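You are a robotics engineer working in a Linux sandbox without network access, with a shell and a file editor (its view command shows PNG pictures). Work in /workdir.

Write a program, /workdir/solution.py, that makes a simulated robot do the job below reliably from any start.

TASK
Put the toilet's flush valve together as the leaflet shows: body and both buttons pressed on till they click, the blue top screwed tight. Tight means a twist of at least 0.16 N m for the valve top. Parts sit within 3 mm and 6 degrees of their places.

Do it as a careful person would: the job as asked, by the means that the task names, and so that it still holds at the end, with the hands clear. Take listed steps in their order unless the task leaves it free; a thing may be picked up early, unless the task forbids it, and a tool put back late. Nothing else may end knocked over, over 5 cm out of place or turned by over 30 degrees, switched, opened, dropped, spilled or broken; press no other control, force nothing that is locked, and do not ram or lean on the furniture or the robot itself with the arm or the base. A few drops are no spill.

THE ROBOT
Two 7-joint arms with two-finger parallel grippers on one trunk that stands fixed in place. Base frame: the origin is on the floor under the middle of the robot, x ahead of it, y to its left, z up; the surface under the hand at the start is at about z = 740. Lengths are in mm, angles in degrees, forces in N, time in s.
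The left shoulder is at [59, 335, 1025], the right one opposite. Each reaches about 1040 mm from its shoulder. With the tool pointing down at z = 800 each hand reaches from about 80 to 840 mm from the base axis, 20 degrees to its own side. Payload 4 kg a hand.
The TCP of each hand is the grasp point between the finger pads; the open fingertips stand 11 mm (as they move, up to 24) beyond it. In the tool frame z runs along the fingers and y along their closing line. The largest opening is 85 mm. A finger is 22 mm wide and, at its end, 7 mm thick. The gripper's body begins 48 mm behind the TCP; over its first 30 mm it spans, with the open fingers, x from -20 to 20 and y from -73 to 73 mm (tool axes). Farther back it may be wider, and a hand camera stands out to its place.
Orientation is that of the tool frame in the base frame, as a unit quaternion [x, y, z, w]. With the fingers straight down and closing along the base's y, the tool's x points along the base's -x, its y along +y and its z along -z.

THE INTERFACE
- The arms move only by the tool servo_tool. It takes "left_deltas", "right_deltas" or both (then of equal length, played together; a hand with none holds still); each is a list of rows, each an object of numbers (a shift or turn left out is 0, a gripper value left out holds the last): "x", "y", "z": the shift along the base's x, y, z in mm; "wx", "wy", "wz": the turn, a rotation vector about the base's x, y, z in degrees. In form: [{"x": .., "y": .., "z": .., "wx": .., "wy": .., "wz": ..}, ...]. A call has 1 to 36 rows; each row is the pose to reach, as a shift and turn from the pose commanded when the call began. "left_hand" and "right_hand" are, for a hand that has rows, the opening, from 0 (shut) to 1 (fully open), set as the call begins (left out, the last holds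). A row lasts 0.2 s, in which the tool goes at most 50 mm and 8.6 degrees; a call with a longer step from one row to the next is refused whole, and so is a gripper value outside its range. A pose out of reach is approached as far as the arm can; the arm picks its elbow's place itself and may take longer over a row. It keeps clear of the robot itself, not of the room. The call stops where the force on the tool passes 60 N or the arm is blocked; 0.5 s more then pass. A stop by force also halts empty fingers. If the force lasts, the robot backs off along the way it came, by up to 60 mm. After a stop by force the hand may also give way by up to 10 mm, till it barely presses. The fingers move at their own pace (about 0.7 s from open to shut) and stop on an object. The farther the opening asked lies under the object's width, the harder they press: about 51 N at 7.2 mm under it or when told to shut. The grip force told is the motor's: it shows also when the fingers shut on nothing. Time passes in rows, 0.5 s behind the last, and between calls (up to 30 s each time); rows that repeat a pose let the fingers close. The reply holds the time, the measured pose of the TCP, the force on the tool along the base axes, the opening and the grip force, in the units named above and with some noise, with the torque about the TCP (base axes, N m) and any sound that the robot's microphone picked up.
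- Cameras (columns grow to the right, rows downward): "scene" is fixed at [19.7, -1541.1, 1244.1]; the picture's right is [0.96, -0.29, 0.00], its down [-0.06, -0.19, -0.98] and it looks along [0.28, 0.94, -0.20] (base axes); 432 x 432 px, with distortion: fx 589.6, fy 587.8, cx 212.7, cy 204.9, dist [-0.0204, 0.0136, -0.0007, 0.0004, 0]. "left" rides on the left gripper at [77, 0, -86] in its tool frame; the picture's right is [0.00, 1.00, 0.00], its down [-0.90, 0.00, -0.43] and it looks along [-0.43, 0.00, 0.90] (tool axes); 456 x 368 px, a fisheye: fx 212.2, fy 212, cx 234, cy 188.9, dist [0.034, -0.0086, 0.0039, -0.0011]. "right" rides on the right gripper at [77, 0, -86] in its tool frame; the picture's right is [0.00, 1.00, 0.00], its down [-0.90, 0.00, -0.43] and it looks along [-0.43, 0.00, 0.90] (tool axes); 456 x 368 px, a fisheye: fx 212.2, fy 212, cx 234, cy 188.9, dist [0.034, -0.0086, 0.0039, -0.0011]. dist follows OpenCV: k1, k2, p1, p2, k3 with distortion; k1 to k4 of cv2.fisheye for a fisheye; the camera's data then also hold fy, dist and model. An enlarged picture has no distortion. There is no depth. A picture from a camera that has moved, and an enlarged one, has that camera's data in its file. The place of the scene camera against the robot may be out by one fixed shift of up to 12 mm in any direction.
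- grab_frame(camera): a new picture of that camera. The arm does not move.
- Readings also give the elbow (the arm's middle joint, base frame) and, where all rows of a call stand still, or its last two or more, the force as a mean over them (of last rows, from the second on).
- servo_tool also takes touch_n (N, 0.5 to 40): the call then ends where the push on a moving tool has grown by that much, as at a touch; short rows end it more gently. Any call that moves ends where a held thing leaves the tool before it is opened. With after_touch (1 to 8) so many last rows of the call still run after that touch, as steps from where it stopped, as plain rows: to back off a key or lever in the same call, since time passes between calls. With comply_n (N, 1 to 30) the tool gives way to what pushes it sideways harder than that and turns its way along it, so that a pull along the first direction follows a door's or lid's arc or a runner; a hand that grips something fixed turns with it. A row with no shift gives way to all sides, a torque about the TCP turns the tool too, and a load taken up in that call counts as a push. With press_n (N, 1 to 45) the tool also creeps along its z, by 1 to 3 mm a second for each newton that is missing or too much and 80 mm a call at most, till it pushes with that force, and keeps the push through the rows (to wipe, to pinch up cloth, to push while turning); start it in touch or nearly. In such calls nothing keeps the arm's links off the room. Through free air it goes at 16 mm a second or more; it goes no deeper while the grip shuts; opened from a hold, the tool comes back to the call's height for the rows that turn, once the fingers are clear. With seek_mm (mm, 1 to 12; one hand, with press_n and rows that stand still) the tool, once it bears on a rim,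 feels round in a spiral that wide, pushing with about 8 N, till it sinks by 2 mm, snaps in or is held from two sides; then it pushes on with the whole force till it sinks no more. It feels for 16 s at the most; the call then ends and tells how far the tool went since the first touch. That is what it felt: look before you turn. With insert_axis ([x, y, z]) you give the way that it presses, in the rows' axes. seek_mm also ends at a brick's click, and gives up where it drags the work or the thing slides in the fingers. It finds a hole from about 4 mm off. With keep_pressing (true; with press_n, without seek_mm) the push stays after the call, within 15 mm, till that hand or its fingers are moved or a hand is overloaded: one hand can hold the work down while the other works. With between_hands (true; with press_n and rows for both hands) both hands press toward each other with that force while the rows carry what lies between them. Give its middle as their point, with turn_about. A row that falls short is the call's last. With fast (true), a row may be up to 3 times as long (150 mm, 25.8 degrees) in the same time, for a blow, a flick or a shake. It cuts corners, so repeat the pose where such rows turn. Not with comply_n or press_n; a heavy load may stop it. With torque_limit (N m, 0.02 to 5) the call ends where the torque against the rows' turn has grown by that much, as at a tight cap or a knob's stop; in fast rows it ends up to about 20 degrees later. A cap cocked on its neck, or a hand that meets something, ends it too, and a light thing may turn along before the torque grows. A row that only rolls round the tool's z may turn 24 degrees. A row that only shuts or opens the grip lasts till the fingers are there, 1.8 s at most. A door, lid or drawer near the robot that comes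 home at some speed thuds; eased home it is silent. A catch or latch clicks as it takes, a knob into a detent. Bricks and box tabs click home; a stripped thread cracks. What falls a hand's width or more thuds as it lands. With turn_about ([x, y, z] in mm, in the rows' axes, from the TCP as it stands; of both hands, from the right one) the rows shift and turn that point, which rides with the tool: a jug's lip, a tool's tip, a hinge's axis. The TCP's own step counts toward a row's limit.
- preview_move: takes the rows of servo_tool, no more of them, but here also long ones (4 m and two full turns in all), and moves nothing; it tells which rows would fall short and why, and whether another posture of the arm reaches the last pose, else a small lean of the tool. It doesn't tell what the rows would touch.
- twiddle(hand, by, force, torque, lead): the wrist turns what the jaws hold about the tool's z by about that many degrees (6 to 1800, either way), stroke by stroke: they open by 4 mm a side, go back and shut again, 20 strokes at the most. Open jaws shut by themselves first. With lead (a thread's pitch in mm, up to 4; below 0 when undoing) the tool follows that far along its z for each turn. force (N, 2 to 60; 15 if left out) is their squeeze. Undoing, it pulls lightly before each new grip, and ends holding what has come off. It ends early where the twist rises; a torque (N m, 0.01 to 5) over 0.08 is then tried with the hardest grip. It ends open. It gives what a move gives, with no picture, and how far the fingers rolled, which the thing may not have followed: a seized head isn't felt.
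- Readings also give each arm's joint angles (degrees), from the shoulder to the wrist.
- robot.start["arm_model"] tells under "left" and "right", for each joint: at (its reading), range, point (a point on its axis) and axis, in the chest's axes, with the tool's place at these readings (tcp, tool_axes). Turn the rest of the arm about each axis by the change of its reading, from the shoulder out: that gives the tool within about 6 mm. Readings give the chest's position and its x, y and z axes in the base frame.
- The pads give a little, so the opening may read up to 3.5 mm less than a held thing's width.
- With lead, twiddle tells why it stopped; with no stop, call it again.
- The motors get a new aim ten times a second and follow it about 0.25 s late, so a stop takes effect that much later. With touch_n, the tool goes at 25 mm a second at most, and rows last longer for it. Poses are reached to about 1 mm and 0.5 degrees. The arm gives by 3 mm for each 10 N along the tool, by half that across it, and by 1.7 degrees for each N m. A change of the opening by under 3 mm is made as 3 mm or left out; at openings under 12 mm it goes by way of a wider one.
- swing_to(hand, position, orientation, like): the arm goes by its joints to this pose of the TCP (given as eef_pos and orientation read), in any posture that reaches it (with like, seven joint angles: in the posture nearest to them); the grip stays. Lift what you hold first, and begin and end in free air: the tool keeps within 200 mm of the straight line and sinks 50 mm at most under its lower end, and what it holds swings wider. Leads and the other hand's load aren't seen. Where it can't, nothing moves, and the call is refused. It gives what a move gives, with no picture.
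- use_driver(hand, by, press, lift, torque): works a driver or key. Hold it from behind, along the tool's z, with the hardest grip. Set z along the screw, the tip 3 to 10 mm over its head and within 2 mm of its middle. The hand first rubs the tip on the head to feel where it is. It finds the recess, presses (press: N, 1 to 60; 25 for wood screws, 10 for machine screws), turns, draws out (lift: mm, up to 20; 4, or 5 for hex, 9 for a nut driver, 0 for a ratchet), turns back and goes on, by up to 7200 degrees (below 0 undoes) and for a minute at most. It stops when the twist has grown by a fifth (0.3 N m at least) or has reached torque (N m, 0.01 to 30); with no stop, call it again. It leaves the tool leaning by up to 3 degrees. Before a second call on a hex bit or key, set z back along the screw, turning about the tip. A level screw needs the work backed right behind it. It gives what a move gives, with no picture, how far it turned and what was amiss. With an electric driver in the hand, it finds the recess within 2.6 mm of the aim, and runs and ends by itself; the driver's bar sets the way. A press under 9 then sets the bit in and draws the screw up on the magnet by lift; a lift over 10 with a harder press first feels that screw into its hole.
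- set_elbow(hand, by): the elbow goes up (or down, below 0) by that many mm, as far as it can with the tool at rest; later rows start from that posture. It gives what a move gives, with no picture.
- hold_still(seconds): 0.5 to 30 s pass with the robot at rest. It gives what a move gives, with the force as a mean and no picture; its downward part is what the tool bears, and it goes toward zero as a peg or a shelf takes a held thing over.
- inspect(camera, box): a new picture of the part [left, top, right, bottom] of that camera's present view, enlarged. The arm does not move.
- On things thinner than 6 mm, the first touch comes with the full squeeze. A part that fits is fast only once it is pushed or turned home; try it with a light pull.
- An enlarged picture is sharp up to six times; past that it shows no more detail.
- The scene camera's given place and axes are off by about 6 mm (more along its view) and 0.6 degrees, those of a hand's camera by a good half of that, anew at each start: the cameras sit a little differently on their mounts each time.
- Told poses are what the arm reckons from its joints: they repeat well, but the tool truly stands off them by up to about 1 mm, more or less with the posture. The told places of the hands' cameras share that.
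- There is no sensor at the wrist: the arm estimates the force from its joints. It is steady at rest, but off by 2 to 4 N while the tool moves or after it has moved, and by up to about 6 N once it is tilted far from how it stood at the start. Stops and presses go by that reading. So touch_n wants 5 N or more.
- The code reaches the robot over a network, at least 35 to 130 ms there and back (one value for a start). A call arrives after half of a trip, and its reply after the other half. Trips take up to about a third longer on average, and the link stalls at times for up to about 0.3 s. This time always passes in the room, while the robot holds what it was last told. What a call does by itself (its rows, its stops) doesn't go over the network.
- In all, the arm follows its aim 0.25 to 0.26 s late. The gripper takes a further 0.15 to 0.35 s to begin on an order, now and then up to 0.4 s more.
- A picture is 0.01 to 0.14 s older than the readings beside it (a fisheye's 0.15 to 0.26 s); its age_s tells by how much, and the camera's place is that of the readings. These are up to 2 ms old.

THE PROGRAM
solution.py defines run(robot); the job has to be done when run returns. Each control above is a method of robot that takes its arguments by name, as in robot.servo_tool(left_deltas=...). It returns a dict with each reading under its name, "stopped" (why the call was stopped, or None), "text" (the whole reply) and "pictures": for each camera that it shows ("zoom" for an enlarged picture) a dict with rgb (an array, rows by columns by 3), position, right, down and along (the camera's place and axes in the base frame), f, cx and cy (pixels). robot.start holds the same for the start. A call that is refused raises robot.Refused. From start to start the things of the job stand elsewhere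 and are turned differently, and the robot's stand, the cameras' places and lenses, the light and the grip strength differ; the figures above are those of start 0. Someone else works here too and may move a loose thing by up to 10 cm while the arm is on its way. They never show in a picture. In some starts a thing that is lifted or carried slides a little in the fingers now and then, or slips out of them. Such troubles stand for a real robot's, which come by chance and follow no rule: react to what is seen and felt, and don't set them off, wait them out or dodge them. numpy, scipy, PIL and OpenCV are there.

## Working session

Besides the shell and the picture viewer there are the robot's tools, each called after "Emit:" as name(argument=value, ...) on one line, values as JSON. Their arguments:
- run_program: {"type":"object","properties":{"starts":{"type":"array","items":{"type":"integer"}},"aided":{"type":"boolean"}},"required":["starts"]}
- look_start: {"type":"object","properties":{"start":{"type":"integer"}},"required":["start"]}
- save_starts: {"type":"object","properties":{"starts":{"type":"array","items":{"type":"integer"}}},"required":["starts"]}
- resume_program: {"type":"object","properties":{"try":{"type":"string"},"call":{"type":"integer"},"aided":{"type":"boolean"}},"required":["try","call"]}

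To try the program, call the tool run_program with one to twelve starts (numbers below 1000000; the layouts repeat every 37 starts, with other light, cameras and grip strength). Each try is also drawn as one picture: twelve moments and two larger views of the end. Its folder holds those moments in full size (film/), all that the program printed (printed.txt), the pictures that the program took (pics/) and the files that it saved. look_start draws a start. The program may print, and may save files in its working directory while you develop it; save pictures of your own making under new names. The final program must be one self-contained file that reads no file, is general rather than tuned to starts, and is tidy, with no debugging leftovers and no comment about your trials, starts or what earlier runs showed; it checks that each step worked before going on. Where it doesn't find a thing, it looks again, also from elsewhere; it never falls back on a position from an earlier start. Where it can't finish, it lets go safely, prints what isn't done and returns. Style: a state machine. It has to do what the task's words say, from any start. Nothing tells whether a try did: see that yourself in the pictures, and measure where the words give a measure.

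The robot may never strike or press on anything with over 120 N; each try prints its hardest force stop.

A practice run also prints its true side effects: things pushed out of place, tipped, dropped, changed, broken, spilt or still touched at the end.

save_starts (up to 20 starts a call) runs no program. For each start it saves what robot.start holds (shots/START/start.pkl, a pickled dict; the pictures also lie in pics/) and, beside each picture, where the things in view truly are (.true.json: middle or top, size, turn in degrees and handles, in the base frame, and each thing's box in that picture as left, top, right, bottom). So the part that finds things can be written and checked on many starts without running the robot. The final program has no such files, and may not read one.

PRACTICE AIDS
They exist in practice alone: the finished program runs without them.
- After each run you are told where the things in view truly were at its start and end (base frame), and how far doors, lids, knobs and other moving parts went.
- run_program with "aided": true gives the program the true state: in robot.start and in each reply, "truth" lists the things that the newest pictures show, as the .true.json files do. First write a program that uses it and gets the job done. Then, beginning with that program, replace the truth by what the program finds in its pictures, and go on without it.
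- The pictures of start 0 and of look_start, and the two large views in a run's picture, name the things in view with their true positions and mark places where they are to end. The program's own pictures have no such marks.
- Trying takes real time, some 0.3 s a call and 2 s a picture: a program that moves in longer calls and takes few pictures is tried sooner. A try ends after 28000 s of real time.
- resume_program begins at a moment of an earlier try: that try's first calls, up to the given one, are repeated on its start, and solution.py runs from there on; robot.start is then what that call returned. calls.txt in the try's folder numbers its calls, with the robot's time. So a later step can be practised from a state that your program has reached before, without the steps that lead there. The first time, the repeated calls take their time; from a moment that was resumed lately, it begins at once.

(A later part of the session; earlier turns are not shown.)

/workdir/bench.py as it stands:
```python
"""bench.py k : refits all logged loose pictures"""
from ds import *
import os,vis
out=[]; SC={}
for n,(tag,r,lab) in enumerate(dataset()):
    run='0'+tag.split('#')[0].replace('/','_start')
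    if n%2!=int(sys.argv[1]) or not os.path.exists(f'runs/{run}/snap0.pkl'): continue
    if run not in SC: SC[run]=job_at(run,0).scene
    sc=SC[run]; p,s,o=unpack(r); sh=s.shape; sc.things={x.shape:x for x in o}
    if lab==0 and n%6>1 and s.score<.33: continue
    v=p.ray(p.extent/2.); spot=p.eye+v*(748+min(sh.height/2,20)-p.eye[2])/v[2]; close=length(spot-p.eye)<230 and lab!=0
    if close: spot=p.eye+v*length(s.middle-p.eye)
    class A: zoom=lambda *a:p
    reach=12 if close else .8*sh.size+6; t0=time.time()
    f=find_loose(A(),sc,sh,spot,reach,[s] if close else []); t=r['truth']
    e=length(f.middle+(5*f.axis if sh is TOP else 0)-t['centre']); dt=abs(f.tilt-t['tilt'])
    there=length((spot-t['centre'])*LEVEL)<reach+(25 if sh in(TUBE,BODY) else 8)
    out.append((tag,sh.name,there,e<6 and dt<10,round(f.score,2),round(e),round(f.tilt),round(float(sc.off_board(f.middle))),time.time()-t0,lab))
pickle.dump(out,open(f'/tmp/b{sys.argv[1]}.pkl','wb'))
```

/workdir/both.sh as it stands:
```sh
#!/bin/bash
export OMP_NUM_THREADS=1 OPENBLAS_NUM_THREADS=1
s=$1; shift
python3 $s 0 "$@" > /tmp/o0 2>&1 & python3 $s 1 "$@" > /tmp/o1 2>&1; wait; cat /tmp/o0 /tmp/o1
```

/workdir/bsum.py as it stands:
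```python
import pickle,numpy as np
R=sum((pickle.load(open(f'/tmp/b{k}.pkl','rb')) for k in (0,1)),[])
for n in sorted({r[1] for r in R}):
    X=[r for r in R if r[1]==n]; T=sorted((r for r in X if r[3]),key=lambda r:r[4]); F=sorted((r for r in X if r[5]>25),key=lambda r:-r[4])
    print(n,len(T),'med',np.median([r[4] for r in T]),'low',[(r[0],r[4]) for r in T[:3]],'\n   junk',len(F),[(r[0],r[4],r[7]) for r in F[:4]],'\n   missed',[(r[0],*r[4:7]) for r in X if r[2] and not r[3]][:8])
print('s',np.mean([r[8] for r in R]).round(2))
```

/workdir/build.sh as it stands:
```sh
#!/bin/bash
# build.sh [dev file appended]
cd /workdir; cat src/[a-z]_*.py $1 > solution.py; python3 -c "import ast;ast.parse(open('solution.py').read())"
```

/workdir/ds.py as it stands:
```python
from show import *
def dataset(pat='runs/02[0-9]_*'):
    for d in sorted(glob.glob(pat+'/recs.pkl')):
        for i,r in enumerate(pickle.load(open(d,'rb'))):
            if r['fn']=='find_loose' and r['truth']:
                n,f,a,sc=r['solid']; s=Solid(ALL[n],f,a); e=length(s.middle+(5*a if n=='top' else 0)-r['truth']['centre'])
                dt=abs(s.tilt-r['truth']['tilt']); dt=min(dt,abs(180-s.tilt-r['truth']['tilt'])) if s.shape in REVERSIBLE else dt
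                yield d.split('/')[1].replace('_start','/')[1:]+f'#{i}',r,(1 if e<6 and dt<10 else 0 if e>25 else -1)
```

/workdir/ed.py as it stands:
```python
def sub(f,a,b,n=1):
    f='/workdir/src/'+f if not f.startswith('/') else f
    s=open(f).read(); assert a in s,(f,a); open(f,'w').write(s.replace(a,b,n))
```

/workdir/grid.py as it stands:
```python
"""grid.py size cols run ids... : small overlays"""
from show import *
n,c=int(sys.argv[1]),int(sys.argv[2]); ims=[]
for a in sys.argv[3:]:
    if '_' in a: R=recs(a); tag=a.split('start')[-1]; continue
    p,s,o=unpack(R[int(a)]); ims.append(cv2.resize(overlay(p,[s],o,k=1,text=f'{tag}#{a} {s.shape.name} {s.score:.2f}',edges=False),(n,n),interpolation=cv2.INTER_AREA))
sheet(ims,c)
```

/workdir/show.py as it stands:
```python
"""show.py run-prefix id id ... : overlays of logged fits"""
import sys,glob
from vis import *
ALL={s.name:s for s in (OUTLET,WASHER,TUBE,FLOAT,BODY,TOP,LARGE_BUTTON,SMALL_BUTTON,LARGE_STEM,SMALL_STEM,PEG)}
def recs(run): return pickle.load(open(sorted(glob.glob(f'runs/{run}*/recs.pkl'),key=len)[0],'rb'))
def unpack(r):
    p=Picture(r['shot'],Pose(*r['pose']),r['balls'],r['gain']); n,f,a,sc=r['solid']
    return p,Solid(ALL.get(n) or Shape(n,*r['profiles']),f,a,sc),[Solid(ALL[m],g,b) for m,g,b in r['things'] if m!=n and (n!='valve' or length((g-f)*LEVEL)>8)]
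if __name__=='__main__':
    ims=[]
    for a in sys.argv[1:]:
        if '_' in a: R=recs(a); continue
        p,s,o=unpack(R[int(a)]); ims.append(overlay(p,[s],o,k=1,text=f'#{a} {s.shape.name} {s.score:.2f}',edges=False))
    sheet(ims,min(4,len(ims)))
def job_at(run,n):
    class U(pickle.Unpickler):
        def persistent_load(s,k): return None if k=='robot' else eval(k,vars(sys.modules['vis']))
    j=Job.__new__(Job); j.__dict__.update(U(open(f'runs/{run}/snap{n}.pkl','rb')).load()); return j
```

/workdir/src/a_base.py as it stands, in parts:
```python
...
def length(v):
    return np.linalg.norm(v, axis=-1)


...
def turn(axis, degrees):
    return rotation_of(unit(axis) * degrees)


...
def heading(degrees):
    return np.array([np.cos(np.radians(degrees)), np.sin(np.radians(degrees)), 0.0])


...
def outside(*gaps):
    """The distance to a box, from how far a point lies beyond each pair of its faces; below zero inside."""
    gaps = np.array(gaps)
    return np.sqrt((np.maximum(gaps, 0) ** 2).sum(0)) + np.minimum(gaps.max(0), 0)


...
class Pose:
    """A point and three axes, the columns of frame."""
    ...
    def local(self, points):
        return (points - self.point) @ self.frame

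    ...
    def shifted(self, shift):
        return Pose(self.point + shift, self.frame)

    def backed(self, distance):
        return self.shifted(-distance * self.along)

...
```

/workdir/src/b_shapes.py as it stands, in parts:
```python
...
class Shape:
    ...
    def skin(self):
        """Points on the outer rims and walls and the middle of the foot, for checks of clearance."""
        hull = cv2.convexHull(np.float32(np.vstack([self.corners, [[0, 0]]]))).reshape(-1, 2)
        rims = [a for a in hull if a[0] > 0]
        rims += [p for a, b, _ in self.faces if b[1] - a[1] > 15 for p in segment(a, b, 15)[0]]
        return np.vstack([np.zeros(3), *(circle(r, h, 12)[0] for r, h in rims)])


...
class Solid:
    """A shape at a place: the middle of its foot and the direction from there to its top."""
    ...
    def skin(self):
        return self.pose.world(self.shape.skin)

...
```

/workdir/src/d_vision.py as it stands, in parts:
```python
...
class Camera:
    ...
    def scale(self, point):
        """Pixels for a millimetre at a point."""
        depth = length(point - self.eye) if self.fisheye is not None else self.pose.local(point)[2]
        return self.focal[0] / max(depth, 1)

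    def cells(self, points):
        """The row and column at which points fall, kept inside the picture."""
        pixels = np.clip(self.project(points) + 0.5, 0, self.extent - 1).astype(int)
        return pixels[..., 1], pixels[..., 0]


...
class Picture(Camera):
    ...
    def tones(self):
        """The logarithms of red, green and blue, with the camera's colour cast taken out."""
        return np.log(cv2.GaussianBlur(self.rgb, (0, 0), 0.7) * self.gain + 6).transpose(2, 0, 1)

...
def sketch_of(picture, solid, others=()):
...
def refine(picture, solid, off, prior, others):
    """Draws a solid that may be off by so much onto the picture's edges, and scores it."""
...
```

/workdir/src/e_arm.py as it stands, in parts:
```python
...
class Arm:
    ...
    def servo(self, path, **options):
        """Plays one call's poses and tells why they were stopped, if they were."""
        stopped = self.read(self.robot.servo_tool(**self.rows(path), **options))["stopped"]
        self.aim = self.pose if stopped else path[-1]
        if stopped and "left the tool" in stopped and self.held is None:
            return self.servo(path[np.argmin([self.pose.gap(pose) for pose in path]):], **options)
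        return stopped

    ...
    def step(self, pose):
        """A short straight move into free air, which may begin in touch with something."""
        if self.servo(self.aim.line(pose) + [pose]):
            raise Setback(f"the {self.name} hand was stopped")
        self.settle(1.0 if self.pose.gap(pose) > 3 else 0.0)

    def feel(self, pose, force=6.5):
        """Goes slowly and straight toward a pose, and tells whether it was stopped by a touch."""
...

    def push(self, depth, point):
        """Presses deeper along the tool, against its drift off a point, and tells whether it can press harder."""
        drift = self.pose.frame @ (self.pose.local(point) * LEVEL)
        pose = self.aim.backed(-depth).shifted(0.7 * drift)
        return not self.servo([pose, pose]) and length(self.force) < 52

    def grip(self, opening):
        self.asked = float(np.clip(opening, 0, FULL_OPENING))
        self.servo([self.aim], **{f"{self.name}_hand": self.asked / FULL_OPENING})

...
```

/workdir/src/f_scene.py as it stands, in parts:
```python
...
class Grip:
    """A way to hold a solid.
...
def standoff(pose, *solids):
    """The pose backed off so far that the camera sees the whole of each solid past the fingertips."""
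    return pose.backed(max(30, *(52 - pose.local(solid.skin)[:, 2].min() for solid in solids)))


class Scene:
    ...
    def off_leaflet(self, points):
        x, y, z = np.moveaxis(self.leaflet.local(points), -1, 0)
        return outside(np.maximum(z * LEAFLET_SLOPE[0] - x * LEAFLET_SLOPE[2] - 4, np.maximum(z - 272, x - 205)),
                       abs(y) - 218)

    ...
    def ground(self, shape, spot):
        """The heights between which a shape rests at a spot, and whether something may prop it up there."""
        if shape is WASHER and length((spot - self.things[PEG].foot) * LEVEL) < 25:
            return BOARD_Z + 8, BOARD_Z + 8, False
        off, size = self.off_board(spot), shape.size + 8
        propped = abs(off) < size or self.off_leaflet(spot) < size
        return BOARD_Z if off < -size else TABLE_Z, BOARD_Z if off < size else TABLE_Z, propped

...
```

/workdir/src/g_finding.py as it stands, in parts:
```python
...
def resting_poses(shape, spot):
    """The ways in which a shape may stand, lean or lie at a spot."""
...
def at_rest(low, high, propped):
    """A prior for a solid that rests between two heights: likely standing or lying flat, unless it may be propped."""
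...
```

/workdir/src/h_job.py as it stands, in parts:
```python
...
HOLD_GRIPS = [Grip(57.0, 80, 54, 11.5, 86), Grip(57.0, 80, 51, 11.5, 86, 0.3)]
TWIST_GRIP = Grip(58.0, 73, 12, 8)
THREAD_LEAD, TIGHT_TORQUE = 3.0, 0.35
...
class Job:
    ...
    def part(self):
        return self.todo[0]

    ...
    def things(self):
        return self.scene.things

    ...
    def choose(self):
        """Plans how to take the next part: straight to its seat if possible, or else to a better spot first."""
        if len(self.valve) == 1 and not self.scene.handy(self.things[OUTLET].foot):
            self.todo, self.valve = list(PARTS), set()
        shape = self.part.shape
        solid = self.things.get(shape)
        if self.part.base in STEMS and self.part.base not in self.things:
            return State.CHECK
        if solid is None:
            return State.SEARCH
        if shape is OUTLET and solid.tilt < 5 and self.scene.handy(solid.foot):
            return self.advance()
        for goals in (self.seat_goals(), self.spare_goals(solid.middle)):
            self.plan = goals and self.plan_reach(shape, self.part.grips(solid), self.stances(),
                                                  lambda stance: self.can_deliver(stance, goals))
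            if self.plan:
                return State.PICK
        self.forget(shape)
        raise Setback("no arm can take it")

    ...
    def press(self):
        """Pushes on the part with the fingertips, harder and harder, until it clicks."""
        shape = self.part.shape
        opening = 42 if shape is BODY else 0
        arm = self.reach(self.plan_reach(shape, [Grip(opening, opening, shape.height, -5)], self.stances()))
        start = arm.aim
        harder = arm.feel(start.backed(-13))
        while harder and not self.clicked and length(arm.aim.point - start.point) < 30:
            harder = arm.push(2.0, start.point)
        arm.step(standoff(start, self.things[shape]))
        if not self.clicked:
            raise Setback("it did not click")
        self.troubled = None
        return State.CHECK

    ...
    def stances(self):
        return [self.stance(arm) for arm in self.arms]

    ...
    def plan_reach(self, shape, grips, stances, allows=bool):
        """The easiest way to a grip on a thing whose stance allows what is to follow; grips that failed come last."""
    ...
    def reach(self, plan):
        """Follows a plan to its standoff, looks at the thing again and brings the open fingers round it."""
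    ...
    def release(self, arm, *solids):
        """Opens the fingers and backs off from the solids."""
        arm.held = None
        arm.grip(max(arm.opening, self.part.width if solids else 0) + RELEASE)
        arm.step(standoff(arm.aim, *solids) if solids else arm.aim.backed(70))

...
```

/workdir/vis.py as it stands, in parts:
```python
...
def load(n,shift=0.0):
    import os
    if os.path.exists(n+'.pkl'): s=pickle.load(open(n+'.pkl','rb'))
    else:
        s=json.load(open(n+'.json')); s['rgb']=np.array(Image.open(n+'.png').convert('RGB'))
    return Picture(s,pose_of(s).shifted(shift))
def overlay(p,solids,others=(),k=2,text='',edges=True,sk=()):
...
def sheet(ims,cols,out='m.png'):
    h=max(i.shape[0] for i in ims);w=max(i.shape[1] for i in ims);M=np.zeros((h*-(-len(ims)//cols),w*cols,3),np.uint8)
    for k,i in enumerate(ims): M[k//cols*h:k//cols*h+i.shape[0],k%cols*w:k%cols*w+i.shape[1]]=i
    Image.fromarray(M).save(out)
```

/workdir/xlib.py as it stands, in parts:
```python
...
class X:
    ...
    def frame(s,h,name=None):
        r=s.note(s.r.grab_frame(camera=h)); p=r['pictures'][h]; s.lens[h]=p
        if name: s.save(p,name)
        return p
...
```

```bash
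cd /workdir
python3 - <<'E'
from ed import sub
sub('e_arm.py','''    def push(self, depth, point):
        """Presses deeper along the tool, against its drift off a point, and tells whether it can press harder."""
        drift = self.pose.frame @ (self.pose.local(point) * LEVEL)
        pose = self.aim.backed(-depth).shifted(0.7 * drift)
        return not self.servo([pose, pose]) and length(self.force) < 52
''','''    def push(self):
        """Presses along the tool, harder and harder and against its drift, until there is a click; then eases off."""
        start, snaps = Pose(self.pose.point, self.aim.frame), self.snaps
        for _ in range(20):
            x, y, sunk = start.local(self.pose.point)
            pose = self.aim.shifted(start.frame @ [-0.7 * x, -0.7 * y, 3])
            if self.snaps > snaps or length(self.force) > 50 or sunk > 8 or self.servo([pose] * 3):
                break
        self.servo([Pose(point, start.frame) for point in np.linspace(self.aim.point, self.pose.point, 6)])
''')
sub('h_job.py','''        shape = self.part.shape
        opening = 42 if shape is BODY else 0
        arm = self.reach(self.plan_reach(shape, [Grip(opening, opening, shape.height, -5)], self.stances()))
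        start = arm.aim
        harder = arm.feel(start.backed(-13))
        while harder and not self.clicked and length(arm.aim.point - start.point) < 30:
            harder = arm.push(2.0, start.point)
        arm.step(standoff(start, self.things[shape]))
''','''        shape = self.part.shape
        arm = self.reach(self.plan_reach(shape, [NECK_GRIP if shape is BODY else BUTTON_TOUCH], self.stances()))
        if shape is BODY:
            arm.grip(NECK_GRIP.width - 8)
        if arm.pinching or arm.feel(arm.aim.backed(-13)):
            arm.push()
        self.release(arm, self.things[shape])
''')
sub('h_job.py','''"""Pushes on the part with the fingertips, harder and harder, until it clicks."""''','''"""Pushes the part home: the body by its neck, a button with the shut fingertips."""''')
sub('h_job.py','''TWIST_GRIP =''','''NECK_GRIP = Grip(49.6, 64, BODY.height, 9)
BUTTON_TOUCH = Grip(0, 0, SMALL_BUTTON.height, -5)
TWIST_GRIP =''')
E
sed -n '/PICK tube/,$p' runs/021_start12/log.txt | head -0; grep -n "tube" runs/021_start12/log.txt | cut -c1-130 | head -50; python3 grid.py 330 5 021_start12 15 22 23 24 25 26 27 28 29 30
```

```text
5:  #3 loose tube 0.26 [183.0,12.0,754.0] err [-400.8,53.1,-27.0] tilt 94.7/48
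6:  #4 loose tube 0.35 [230.0,261.0,784.0] err [-354.5,301.8,3.3] tilt 60.2/48
7:  #5 loose tube 0.29 [230.0,95.0,783.0] err [-354.0,135.6,2.1] tilt 64.4/48
8:  #6 loose tube 0.29 [220.0,369.0,764.0] err [-363.7,410.2,-17.4] tilt 94.7/48
18:  #15 loose tube 0.51 [593.0,-90.0,757.0] err [8.5,-48.7,-23.5] tilt 92.6/48
33:CHOOSE tube t=70 cpu=27 
35:RECOVER tube t=70 cpu=28 
36:CHOOSE tube t=74 cpu=28 
37:SEARCH tube t=74 cpu=28 
38:  #22 loose tube 0.58 [608.0,-11.0,783.0] err [23.6,30.5,2.4] tilt 2.7/48
39:CHOOSE tube t=76 cpu=30 
40:PICK tube t=76 cpu=35 right lean 45 h 66 d 5
41:  #23 loose tube 0.40 [617.0,-4.0,786.0] err [33.1,37.5,4.9] tilt 23.5/48
43:RECOVER tube t=88 cpu=35 
44:CHOOSE tube t=91 cpu=35 
46:RECOVER tube t=91 cpu=40 
47:CHOOSE tube t=98 cpu=40 
48:SEARCH tube t=98 cpu=40 
49:  #24 loose tube 0.51 [571.0,-37.0,785.0] err [-13.0,4.0,3.7] tilt 24.7/48
50:CHOOSE tube t=101 cpu=42 
51:PICK tube t=101 cpu=44 right lean 45 h 66 d 14
52:  #25 loose tube 0.34 [579.0,-39.0,786.0] err [-5.2,1.7,4.5] tilt 31.3/48
54:RECOVER tube t=107 cpu=44 
55:CHOOSE tube t=109 cpu=44 
56:PICK tube t=109 cpu=49 right lean 45 h 66 d 9
57:  #26 loose tube 0.35 [589.0,-41.0,785.0] err [4.9,0.4,3.6] tilt 26.4/48
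59:RECOVER tube t=117 cpu=50 
60:CHOOSE tube t=120 cpu=50 
61:PICK tube t=120 cpu=51 right lean 0 h 66 d 14
62:  #27 loose tube 0.47 [586.0,-44.0,763.0] err [2.4,-3.1,-18.1] tilt 99.8/48
64:RECOVER tube t=124 cpu=52 
65:CHOOSE tube t=127 cpu=52 
66:PICK tube t=127 cpu=52 right lean -75 h 66 d 14
67:  #28 loose tube 0.38 [588.0,-42.0,763.0] err [3.6,-0.8,-17.7] tilt 95.1/48
70:RECOVER tube t=140 cpu=53 
71:CHOOSE tube t=142 cpu=53 
72:SEARCH tube t=142 cpu=53 
73:  #29 loose tube 0.34 [579.0,-41.0,764.0] err [-5.4,0.5,-16.9] tilt 93.0/48
74:  #30 loose tube 0.35 [579.0,-41.0,763.0] err [-5.4,0.3,-18.2] tilt 92.7/48
75:  #31 loose tube 0.51 [378.0,-169.0,763.0] err [-205.9,-127.6,-18.5] tilt 95.1/48
76:CHOOSE tube t=144 cpu=56 
77:PICK tube t=144 cpu=59 right lean 60 h 66 d 5
78:  #32 loose tube 0.06 [379.0,-187.0,790.0] err [-204.8,-146.0,9.3] tilt 177.9/48
80:RECOVER tube t=153 cpu=59 
81:CHOOSE tube t=156 cpu=59 
82:SEARCH tube t=156 cpu=59 
83:  #33 loose tube 0.50 [196.0,-204.0,790.0] err [-387.7,-163.0,9.0] tilt 179.9/48
84:CHOOSE tube t=159 cpu=61 
85:PICK tube t=159 cpu=64 right lean 135 h 66 d 14
86:  #34 loose tube 0.30 [209.0,-237.0,755.0] err [-375.0,-196.0,-26.1] tilt 96.5/48
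```

View /workdir/m.png

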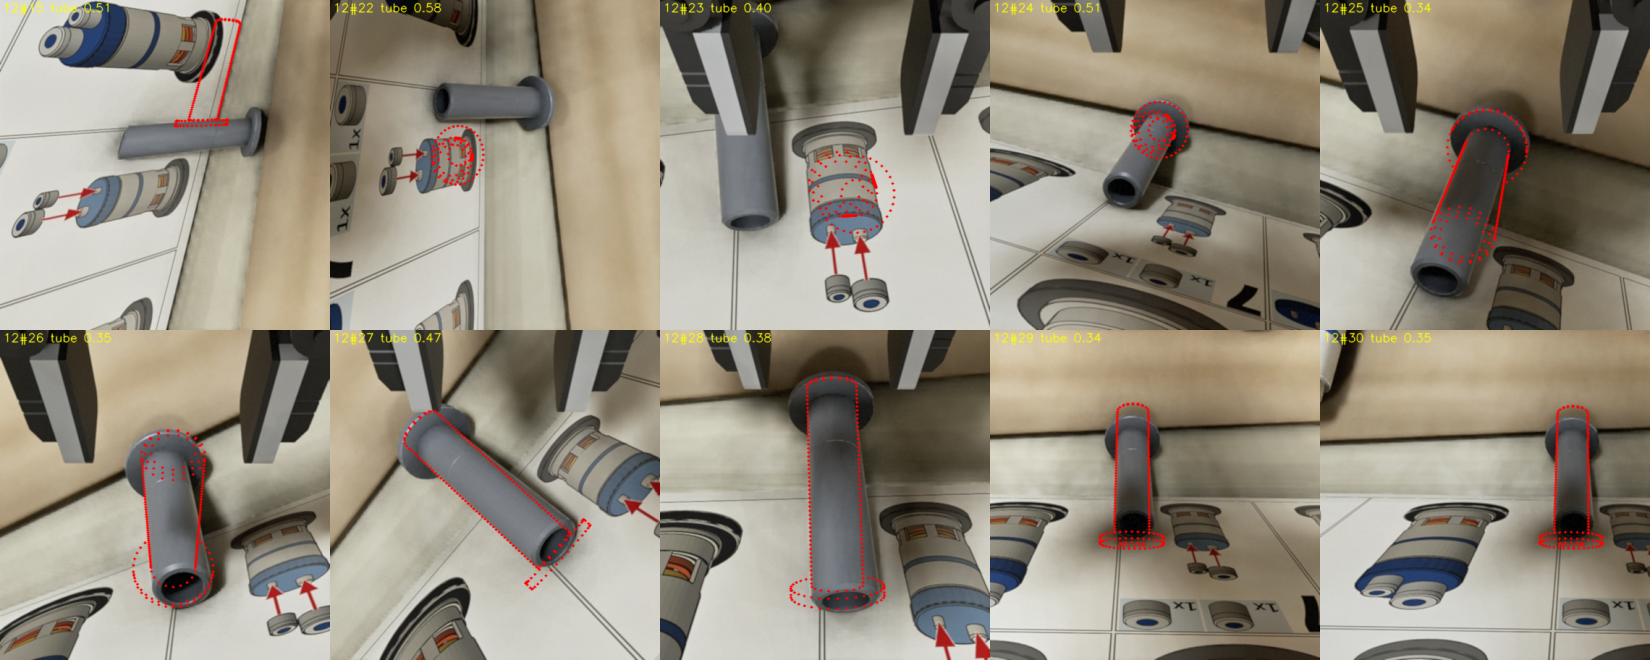

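```bash
cd /workdir && cat vis.py | head -40; ./build.sh; cat > t15.py <<'E'
from show import *
R=recs('021_start12'); sc=job_at('021_start12',0).scene
print(R[22]['truth']); print(sc.leaflet.point, sc.leaflet.frame[:,0])
ims=[]
for i in (15,22,23,24,25,26,27,28,29):
    p,s,o=unpack(R[i]); t=R[i]['truth']; sc.things={x.shape:x for x in o}
    ax=np.cos(np.radians(t['tilt']))*UP+np.sin(np.radians(t['tilt']))*heading(t['yaw'] if 'yaw' in t else t['turn'])
    g=Solid(TUBE,np.array(t['centre'])-42*ax,ax)
    lo,hi,pr=sc.ground(TUBE,g.middle)
    f=fit(p,[g],(4,4,4),at_rest(lo,hi,pr),o,tries=3,grain=.02)
    print(i,round(f.score,2),np.round(f.middle-t['centre'],1),round(f.tilt),lo,hi,pr,round(f.skin[:,2].min(),1),round(sc.off_leaflet(f.skin).min(),1))
    ims.append(cv2.resize(overlay(p,[f],o,k=1,text=f'#{i} {f.score:.2f}',edges=True),(400,400)))
sheet(ims[:8],4)
E
python3 t15.py
```

```text
import pickle,glob,sys,time,json
for f in sorted(glob.glob('/workdir/src/[a-z]_*.py')): exec(compile(open(f).read(),f,'exec'))
from PIL import Image
def load(n,shift=0.0):
    import os
    if os.path.exists(n+'.pkl'): s=pickle.load(open(n+'.pkl','rb'))
    else:
        s=json.load(open(n+'.json')); s['rgb']=np.array(Image.open(n+'.png').convert('RGB'))
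    return Picture(s,pose_of(s).shifted(shift))
def overlay(p,solids,others=(),k=2,text='',edges=True,sk=()):
    im=cv2.resize(np.uint8(255*(p.rgb/255)**.8),None,fx=k,fy=k,interpolation=cv2.INTER_CUBIC)
    if edges:
        for q in ((p.edges[0]+.5)*k-.5).round().astype(int):
            if 0<=q[0]<im.shape[1] and 0<=q[1]<im.shape[0]: im[q[1],q[0]]=(0,255,0)
    for s in [sketch_of(p,s,[o for o in list(others)+list(solids) if o is not s and o.shape is not s.shape]) for s in solids]+list(sk):
        for q in ((p.project(s.points)+.5)*k-.5): cv2.circle(im,(int(q[0]*16),int(q[1]*16)),20,(255,0,0),-1,cv2.LINE_AA,4)
    im=np.ascontiguousarray(im[::-1,::-1]); cv2.putText(im,text,(4,16),0,.55,(255,255,0),1,cv2.LINE_AA)
    return im
def sheet(ims,cols,out='m.png'):
    h=max(i.shape[0] for i in ims);w=max(i.shape[1] for i in ims);M=np.zeros((h*-(-len(ims)//cols),w*cols,3),np.uint8)
    for k,i in enumerate(ims): M[k//cols*h:k//cols*h+i.shape[0],k%cols*w:k%cols*w+i.shape[1]]=i
    Image.fromarray(M).save(out)
{'name': 'lift tube', 'centre': [584.0, -41.0, 781.0], 'size': [36.0, 36.0, 84.0], 'yaw': 165.0, 'tilt': 48, 'foot_top_z': [737.0, 825.0]}
[583.1613416 -85.0026002 740.       ] [ 0.99944441 -0.03332961  0.        ]
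15 0.06 [-8.9  1.9 10.1] 46 740.0 748.0 True 749.1 -16.9
22 0.17 [ 0.2 -1.4 -2.2] 48 740.0 748.0 True 737.5 -30.6
23 0.14 [ 4.9 -1.5 -6.6] 53 740.0 748.0 True 734.8 -36.5
24 0.1 [-3.7  0.7  8.5] 52 740.0 748.0 True 749.5 -21.7
25 0.15 [3.  0.2 0.7] 45 740.0 748.0 True 739.5 -31.9
26 0.13 [1.  0.6 8.9] 31 740.0 748.0 True 744.8 -25.6
27 0.13 [3.5 0.3 5.1] 42 740.0 748.0 True 743.1 -30.3
28 0.09 [ 2.7 -0.9  7.4] 42 740.0 748.0 True 745.3 -28.4
29 0.08 [ 4.8 -0.5  5.5] 44 740.0 748.0 True 743.9 -31.2
```

```bash
cd /workdir && sed -i "s/heading(t\['yaw'\] if 'yaw' in t else t\['turn'\])/heading(-5)/" t15.py && python3 t15.py
```

```text
{'name': 'lift tube', 'centre': [584.0, -41.0, 781.0], 'size': [36.0, 36.0, 84.0], 'yaw': 165.0, 'tilt': 48, 'foot_top_z': [737.0, 825.0]}
[583.1613416 -85.0026002 740.       ] [ 0.99944441 -0.03332961  0.        ]
15 0.39 [-1.  -0.  -0.2] 48 740.0 748.0 True 739.5 -6.7
22 0.44 [ 1.3 -2.   3.1] 47 740.0 748.0 True 742.4 -6.4
23 0.19 [ 2.9 -1.2 -8. ] 53 740.0 748.0 True 733.4 -16.7
24 0.29 [2.3 2.8 3.4] 48 740.0 748.0 True 742.9 -7.6
25 0.39 [ 1.6  0.2 -3.8] 48 740.0 748.0 True 735.9 -10.7
26 0.24 [ 1.8  1.2 -1.3] 48 740.0 748.0 True 738.4 -9.7
27 0.27 [ 0.9  2.  -2.4] 49 740.0 748.0 True 737.7 -10.2
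28 0.36 [ 1.3 -1.  -2.4] 49 740.0 748.0 True 737.5 -10.4
29 0.49 [ 2.   1.  -0.5] 48 740.0 748.0 True 739.2 -9.6
```

View /workdir/m.png

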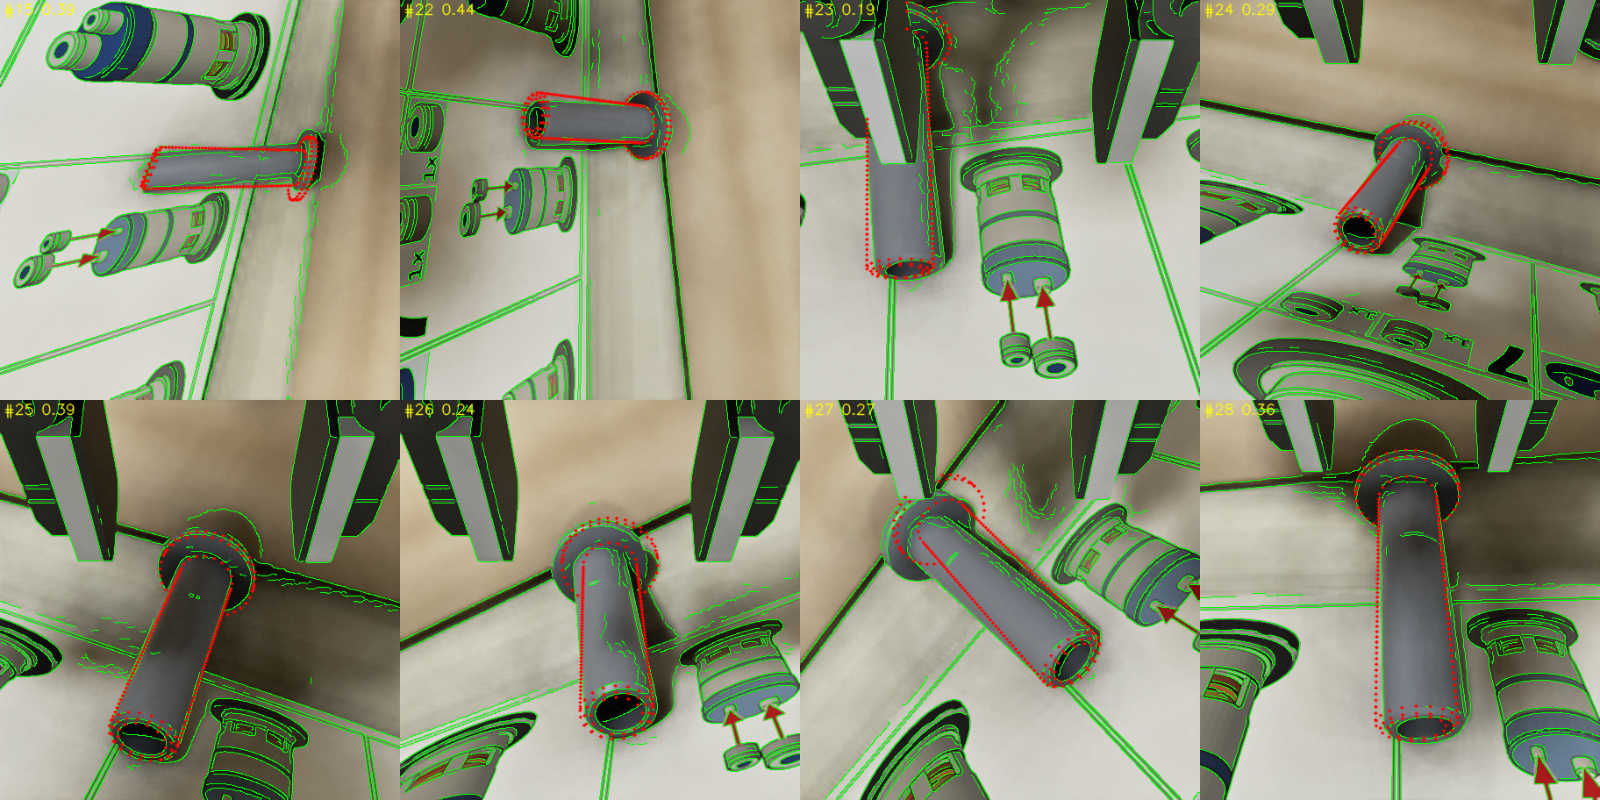

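```bash
cd /workdir && cat > t16.py <<'E'
from ds import *
# colour of the tube's paint and of what lies round it
seen={}
for tag,r,lab in dataset():
    if lab==1 and r['solid'][0]=='tube':
        p,s,o=unpack(r); k=sketch_of(p,s,o); c=p.cells(k.spots[k.colours==GREY]); R,G,B=(t[c] for t in p.tones)
        print(tag,np.round(np.percentile(R-B,[10,50,90]),2),np.round(np.exp(np.percentile(G,[10,50,90]))),np.round(p.gain,2),'all',np.round(np.percentile(p.tones[0]-p.tones[2],[5,20,50]),2))
E
python3 t16.py
```

```text
20/3#26 [-0.01  0.11  0.3 ] [44. 58. 94.] [1.01 0.99 1.01] all [0.1  0.31 0.46]
20/38#19 [0.01 0.16 0.22] [ 57.  67. 116.] [0.98 0.96 1.05] all [0.05 0.18 0.31]
20/38#20 [0.02 0.13 0.22] [ 37.  47. 102.] [0.98 0.96 1.05] all [0.09 0.23 0.42]
20/4#5 [-0.02  0.15  0.23] [ 57.  70. 100.] [1.07 0.96 0.97] all [0.16 0.21 0.41]
20/4#22 [-0.03  0.16  0.27] [50. 64. 99.] [1.07 0.96 0.97] all [0.11 0.3  0.47]
20/5#23 [0.14 0.28 0.4 ] [ 52.  74. 154.] [1.05 1.01 0.94] all [0.17 0.29 0.51]
20/5#36 [0.13 0.27 0.29] [138. 191. 206.] [1.05 1.01 0.94] all [0.18 0.37 0.58]
20/5#40 [0.12 0.2  0.26] [127. 210. 225.] [1.05 1.01 0.94] all [0.23 0.32 0.49]
20/5#41 [0.2  0.29 0.37] [ 75. 117. 187.] [1.05 1.01 0.94] all [0.24 0.53 0.64]
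20/5#45 [0.18 0.28 0.35] [114. 145. 196.] [1.05 1.01 0.94] all [0.23 0.47 0.57]
21/10#4 [0.05 0.19 0.24] [ 58.  83. 148.] [1.08 1.   0.92] all [0.03 0.15 0.44]
21/10#20 [0.03 0.21 0.44] [36. 46. 67.] [1.08 1.   0.92] all [0.12 0.31 0.54]
21/13#23 [0.15 0.28 0.39] [ 52.  78. 137.] [1.09 0.97 0.95] all [0.05 0.16 0.4 ]
21/13#30 [0.17 0.24 0.32] [ 42.  53. 100.] [1.09 0.97 0.95] all [0.23 0.34 0.51]
21/16#11 [0.04 0.21 0.36] [ 49.  63. 152.] [1.01 0.98 1.01] all [0.12 0.35 0.45]
21/16#30 [0.04 0.04 0.04] [134. 163. 173.] [1.01 0.98 1.01] all [0.08 0.29 0.46]
21/18#3 [0.11 0.32 0.37] [ 50.  70. 115.] [1.07 0.98 0.95] all [0.02 0.23 0.28]
21/18#25 [0.09 0.37 0.43] [ 58.  74. 114.] [1.07 0.98 0.95] all [0.11 0.26 0.28]
21/19#9 [0.02 0.22 0.29] [ 53.  65. 109.] [0.99 1.   1.02] all [0.07 0.16 0.26]
21/19#19 [0.02 0.11 0.14] [53. 71. 98.] [1.05 0.98 0.97] all [0.12 0.23 0.41]
21/19#22 [0.   0.03 0.13] [54. 60. 79.] [1.05 0.98 0.97] all [0.06 0.14 0.32]
21/19#23 [0.01 0.17 0.31] [60. 68. 94.] [0.99 1.   1.02] all [0.08 0.29 0.4 ]
21/7#15 [0.08 0.22 0.26] [ 61.  79. 136.] [0.98 0.97 1.05] all [0.08 0.24 0.43]
21/7#23 [0.15 0.32 0.48] [37. 52. 65.] [1.07 0.98 0.95] all [0.19 0.38 0.52]
```

```bash
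cd /workdir && cat truth.py | head -20; cat > t17.py <<'E'
from vis import *
from truth import *
import json,glob
for n in range(20):
    T={}
    for f in glob.glob(f'shots/{n}/pics/*.true.json')+glob.glob(f'shots/{n}/*.true.json'):
        d=json.load(open(f)); d=d if isinstance(d,list) else d.get('things',d)
        for t in d: T[t['name']]=t
    b=T['flush valve board']; B=Pose(np.array(b['centre']),turn(UP,b['yaw']))
    out=[]
    for k,t in T.items():
        if 'board' in k or 'leaflet' in k: continue
        l=B.local(np.array(t['centre'])); off=outside(*(abs(l[:2])-BOARD_HALF))
        if off>-12: out.append(f"{k.split()[-1]} {off:.0f} ({l[0]:.0f},{l[1]:.0f}) t{t['tilt']}")
    print(n,b['yaw'],out)
E
python3 t17.py
```

```text
import json,glob,numpy as np,pickle
SHORT={'valve outlet':'outlet','outlet washer':'washer','lift tube':'tube','ring float':'float','valve body':'body','valve top':'top','large flush button':'large button','small flush button':'small button','flush valve board':'board','flush valve leaflet':'leaflet'}
def truth(n):
    T={}
    for f in glob.glob(f'shots/{n}/pics/*true.json'):
        for t in json.load(open(f))['things']: T[SHORT.get(t['name'],t['name'])]=t
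    return T
def start(n): return pickle.load(open(f'shots/{n}/start.pkl','rb'))
if __name__=='__main__':
  for n in range(20):
    T=truth(n);b=T['board'];l=T.get('leaflet',dict(yaw=np.nan,size=0));a=np.radians(b['yaw']+90);R=np.array([[np.cos(a),np.sin(a)],[-np.sin(a),np.cos(a)]])
    f=lambda k:(R@(np.array(T[k]['centre'][:2])-b['centre'][:2])).round().astype(int).tolist() if k in T else None
    print(n,b['centre'][:2],b['yaw'],'leaf',f('leaflet'),l['yaw']-b['yaw'],*[f'{k[:3]}{f(k)}'+(f"/{T[k]['tilt']}" if k in T and T[k]['tilt'] else '') for k in ['outlet','washer','float','tube','body','top','large button','small button']],[k for k in T if k not in SHORT.values()])
0 -87.0 ['float 70 (-215,-41) t0', 'body -11 (-134,48) t90', 'button 90 (235,35) t0', 'button 67 (212,123) t0']
1 -92.0 ['float 70 (-215,-41) t0', 'top 122 (267,13) t0']
2 -93.0 ['float 70 (-215,-39) t0', 'body 53 (198,-15) t90']
3 -90.0 ['float 70 (-215,-39) t0', 'body 14 (159,103) t90', 'top 24 (169,-53) t0', 'button 17 (162,-168) t0']
4 -91.0 ['float 70 (-215,-39) t0', 'top 86 (231,87) t0', 'button 91 (236,-154) t32']
5 -93.0 ['float 69 (-214,-41) t0', 'body 80 (225,115) t90', 'button 103 (248,-123) t0']
6 -93.0 ['float 69 (-214,-41) t0', 'button 69 (214,-109) t0']
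7 -90.0 ['float 70 (-215,-40) t0', 'body 27 (172,103) t90', 'top 110 (255,-19) t0', 'button -8 (-137,-2) t0', 'button 88 (233,-160) t90']
8 -91.0 ['float 69 (-214,-42) t0', 'top 72 (217,61) t0', 'button 27 (172,-133) t0']
9 -90.0 ['float 70 (-215,-40) t0', 'top 7 (152,-13) t0', 'button 176 (321,-103) t0']
10 -92.0 ['float 71 (-216,-39) t0', 'body 4 (149,-83) t90', 'top 149 (294,-25) t12']
11 -86.0 ['float 69 (-214,-40) t0', 'body 120 (265,-109) t90']
12 -87.0 ['float 70 (-215,-39) t0', 'body 107 (252,69) t90', 'top 99 (244,-124) t0', 'button -12 (-133,-5) t0']
13 -91.0 ['float 70 (-215,-39) t0', 'body 17 (162,32) t90', 'button 47 (192,110) t0']
14 -89.0 ['float 70 (-215,-41) t0', 'body 91 (236,1) t90']
15 -91.0 ['float 70 (-215,-39) t0', 'top 61 (206,-113) t0']
16 -43.0 ['float 70 (-215,-39) t0', 'top 160 (305,-5) t9']
17 -88.0 ['float 70 (-215,-39) t0', 'body 20 (165,122) t90', 'top 156 (301,-10) t10']
18 -135.0 ['float 71 (-216,-40) t0', 'top 71 (216,34) t0', 'button 64 (209,123) t0']
19 -86.0 ['float 70 (-215,-39) t0', 'button 72 (217,-31) t0']
```

```bash
cd /workdir && sed -i "s/turn(UP,b\['yaw'\])/turn(UP,b['yaw']+90)/" t17.py && python3 t17.py | grep -v "\[\]"
```

```text
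1 -92.0 ['button -5 (140,-110) t0']
3 -90.0 ['button 23 (-168,-162) t0']
4 -91.0 ['button 9 (-154,-236) t32', 'button 13 (-158,13) t90']
5 -93.0 ['top 5 (-150,-124) t16']
7 -90.0 ['button 15 (-160,-233) t90']
8 -91.0 ['button -12 (-133,-172) t0']
9 -90.0 ['button 26 (-171,-60) t0', 'button 41 (-103,-321) t0']
10 -92.0 ['top 14 (-25,-294) t12']
11 -86.0 ['button -1 (-144,-74) t0']
12 -87.0 ['tube 39 (184,-79) t48']
13 -91.0 ['tube -9 (-136,-49) t0', 'button 10 (-155,43) t23']
14 -89.0 ['button -8 (-137,-107) t0']
15 -91.0 ['tube 33 (-178,1) t0']
16 -43.0 ['top 25 (-5,-305) t9']
17 -88.0 ['tube -9 (-136,-110) t0', 'top 21 (-10,-301) t10']
18 -135.0 ['tube -4 (141,69) t0']
19 -86.0 ['top 8 (-153,-64) t14', 'button -6 (-139,56) t0']
```

```bash
cd /workdir && python3 - <<'E'
from ed import sub
sub('/workdir/bench.py',"    if run not in SC:","    if len(sys.argv)>2 and r['solid'][0].split()[0] not in sys.argv[2:]: continue\n    if run not in SC:")
E
time ./both.sh bench.py tube; python3 bsum.py
```

```text
tube 21 med 0.77 low [('21/12#24', np.float64(0.41)), ('21/16#30', np.float64(0.58)), ('20/5#36', np.float64(0.63))] 
   junk 56 [('21/12#15', np.float64(0.51), 43), ('20/3#3', np.float64(0.4), 90), ('20/38#5', np.float64(0.33), 51), ('21/6#64', np.float64(0.31), 56)] 
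   missed [('21/12#22', np.float64(0.6), 20, 96), ('21/12#26', np.float64(0.32), 17, 98), ('21/12#28', np.float64(0.38), 18, 93), ('21/12#30', np.float64(0.27), 60, 97), ('21/12#15', np.float64(0.51), 27, 94), ('21/12#23', np.float64(0.33), 24, 87), ('21/12#25', np.float64(0.32), 17, 99), ('21/12#27', np.float64(0.51), 17, 101)]
s 1.02
real	0m45.998s
user	1m25.230s
sys	0m0.551s
```

```bash
cd /workdir && cat > t18.py <<'E'
from show import *
import vis
R=recs('021_start12'); sc=job_at('021_start12',0).scene
for i in (15,22,24,25,26,27,28,29):
    p,s,o=unpack(R[i]); t=R[i]['truth']; sc.things={x.shape:x for x in o}
    out=[]
    for hd,tl in ((-15,48),(-5,48),(-25,48),(-15,40),(-15,56),(-10,60)):
      ax=np.cos(np.radians(tl))*UP+np.sin(np.radians(tl))*heading(hd)
      g=Solid(TUBE,np.array(t['centre'])-42*ax,ax)
      lo,hi,pr=sc.ground(TUBE,g.middle)
      out.append([round(float(refine(p,g,off,at_rest(lo,hi,pr),o).score),2) for off in (2,5,9)])
    print(i,round(p.scale(g.middle),1),out)
E
python3 t18.py
```

```text
15 1.8 [[0.29, 0.39, 0.39], [0.37, 0.37, 0.4], [0.13, 0.29, 0.29], [0.19, 0.28, 0.27], [0.29, 0.4, 0.41], [0.31, 0.41, 0.42]]
22 2.1 [[0.1, 0.11, 0.32], [0.32, 0.6, 0.6], [0.03, 0.07, 0.09], [0.1, 0.08, 0.26], [0.07, 0.09, 0.23], [0.14, 0.19, 0.36]]
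24 2.5 [[0.06, 0.06, 0.19], [0.37, 0.54, 0.59], [0.03, 0.04, 0.05], [0.05, 0.05, 0.11], [0.09, 0.13, 0.18], [0.17, 0.24, 0.33]]
25 3.5 [[0.06, 0.13, 0.34], [0.38, 0.52, 0.58], [0.02, 0.01, 0.05], [0.07, 0.05, 0.26], [0.04, 0.05, 0.19], [0.18, 0.23, 0.22]]
26 3.5 [[0.06, 0.09, 0.17], [0.36, 0.45, 0.64], [0.04, 0.03, 0.04], [0.04, 0.04, 0.1], [0.06, 0.06, 0.13], [0.2, 0.2, 0.2]]
27 3.5 [[0.06, 0.15, 0.21], [0.27, 0.59, 0.58], [0.02, 0.01, 0.05], [0.07, 0.08, 0.13], [0.1, 0.11, 0.17], [0.11, 0.16, 0.25]]
28 3.9 [[0.06, 0.11, 0.34], [0.61, 0.67, 0.67], [0.01, 0.02, 0.05], [0.04, 0.07, 0.42], [0.07, 0.1, 0.12], [0.1, 0.11, 0.22]]
29 2.4 [[0.06, 0.09, 0.26], [0.42, 0.58, 0.58], [0.04, 0.05, 0.05], [0.06, 0.07, 0.25], [0.08, 0.08, 0.18], [0.18, 0.14, 0.24]]
```

```bash
cd /workdir && cat > t18.py <<'E'
from show import *
import vis
R=recs('021_start12'); sc=job_at('021_start12',0).scene
orig=vis.refine
for i in (15,22,24,25,26,27,28,29):
    p,s,o=unpack(R[i]); t=R[i]['truth']; sc.things={x.shape:x for x in o}
    v=p.ray(p.extent/2.); spot=p.eye+v*(768-p.eye[2])/v[2]
    lo,hi,pr=sc.ground(TUBE,spot); L=[]
    def spy(pic,solid,off,prior,others):
        L.append((solid,off)); return solid
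    vis.refine=spy
    fit(p,resting_poses(TUBE,spot*LEVEL+(lo+hi)/2*UP),(42,42,(hi-lo)/2),at_rest(lo,hi,pr),o,tries=60)
    hd=lambda s:round(np.degrees(np.arctan2(s.axis[1],s.axis[0])))
    print(i,np.round(spot-t['centre']),round(L[0][1],1),[(round(s.tilt),hd(s),round(float(s.score),2)) for s,_ in L[:4]],'TRUE',[(k,hd(s),round(float(s.score),2),round(length(s.middle-t['centre'])),*[round(float(orig(p,s,f,at_rest(lo,hi,pr),o).score),2) for f in (off,9)]) for k,(s,off) in enumerate(L) if abs(s.tilt-50)<2 and -20<hd(s)<30])
E
python3 t18.py
```

```text
15 [ 24.  18. -13.] 5.1 [(50, 10, 0.71), (50, -10, 0.71), (93, 0, 0.65), (0, 0, 0.62)] TRUE [(0, 10, 0.71, 1, 0.48, 0.48), (1, -10, 0.71, 3, 0.32, 0.31)]
22 [ -1.  36. -13.] 5.1 [(93, 0, 0.89), (93, 180, 0.77), (50, 10, 0.73), (50, -170, 0.72)] TRUE [(2, 10, 0.73, 3, 0.3, 0.25), (9, -10, 0.61, 4, 0.18, 0.18)]
24 [  1.   6. -13.] 5.1 [(24, 18, 0.76), (50, 10, 0.69), (50, -10, 0.66), (24, 126, 0.64)] TRUE [(1, 10, 0.69, 1, 0.27, 0.59), (2, -10, 0.66, 5, 0.24, 0.29)]
25 [-16.   1. -13.] 5.1 [(93, 0, 0.74), (93, 180, 0.74), (50, 10, 0.69), (0, 0, 0.65)] TRUE [(2, 10, 0.69, 2, 0.29, 0.39), (6, -10, 0.61, 4, 0.12, 0.11)]
26 [-12.  -2. -13.] 5.1 [(24, 18, 0.78), (50, 10, 0.76), (24, 126, 0.71), (93, -15, 0.64)] TRUE [(1, 10, 0.76, 4, 0.3, 0.3), (4, -10, 0.64, 4, 0.15, 0.16)]
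27 [  6.  -3. -13.] 5.1 [(93, 0, 0.89), (50, 10, 0.78), (0, 0, 0.75), (93, 180, 0.72)] TRUE [(1, 10, 0.78, 3, 0.27, 0.39), (7, -10, 0.65, 1, 0.21, 0.24)]
28 [  6.  -5. -13.] 5.1 [(0, 0, 0.85), (93, 0, 0.78), (50, 10, 0.7), (50, -170, 0.67)] TRUE [(2, 10, 0.7, 4, 0.25, 0.27), (8, -10, 0.57, 4, 0.1, 0.27)]
29 [  9.  13. -13.] 5.1 [(93, 180, 0.71), (93, 0, 0.7), (50, -10, 0.69), (24, -18, 0.68)] TRUE [(2, -10, 0.69, 5, 0.17, 0.2), (5, 10, 0.65, 2, 0.22, 0.23)]
```

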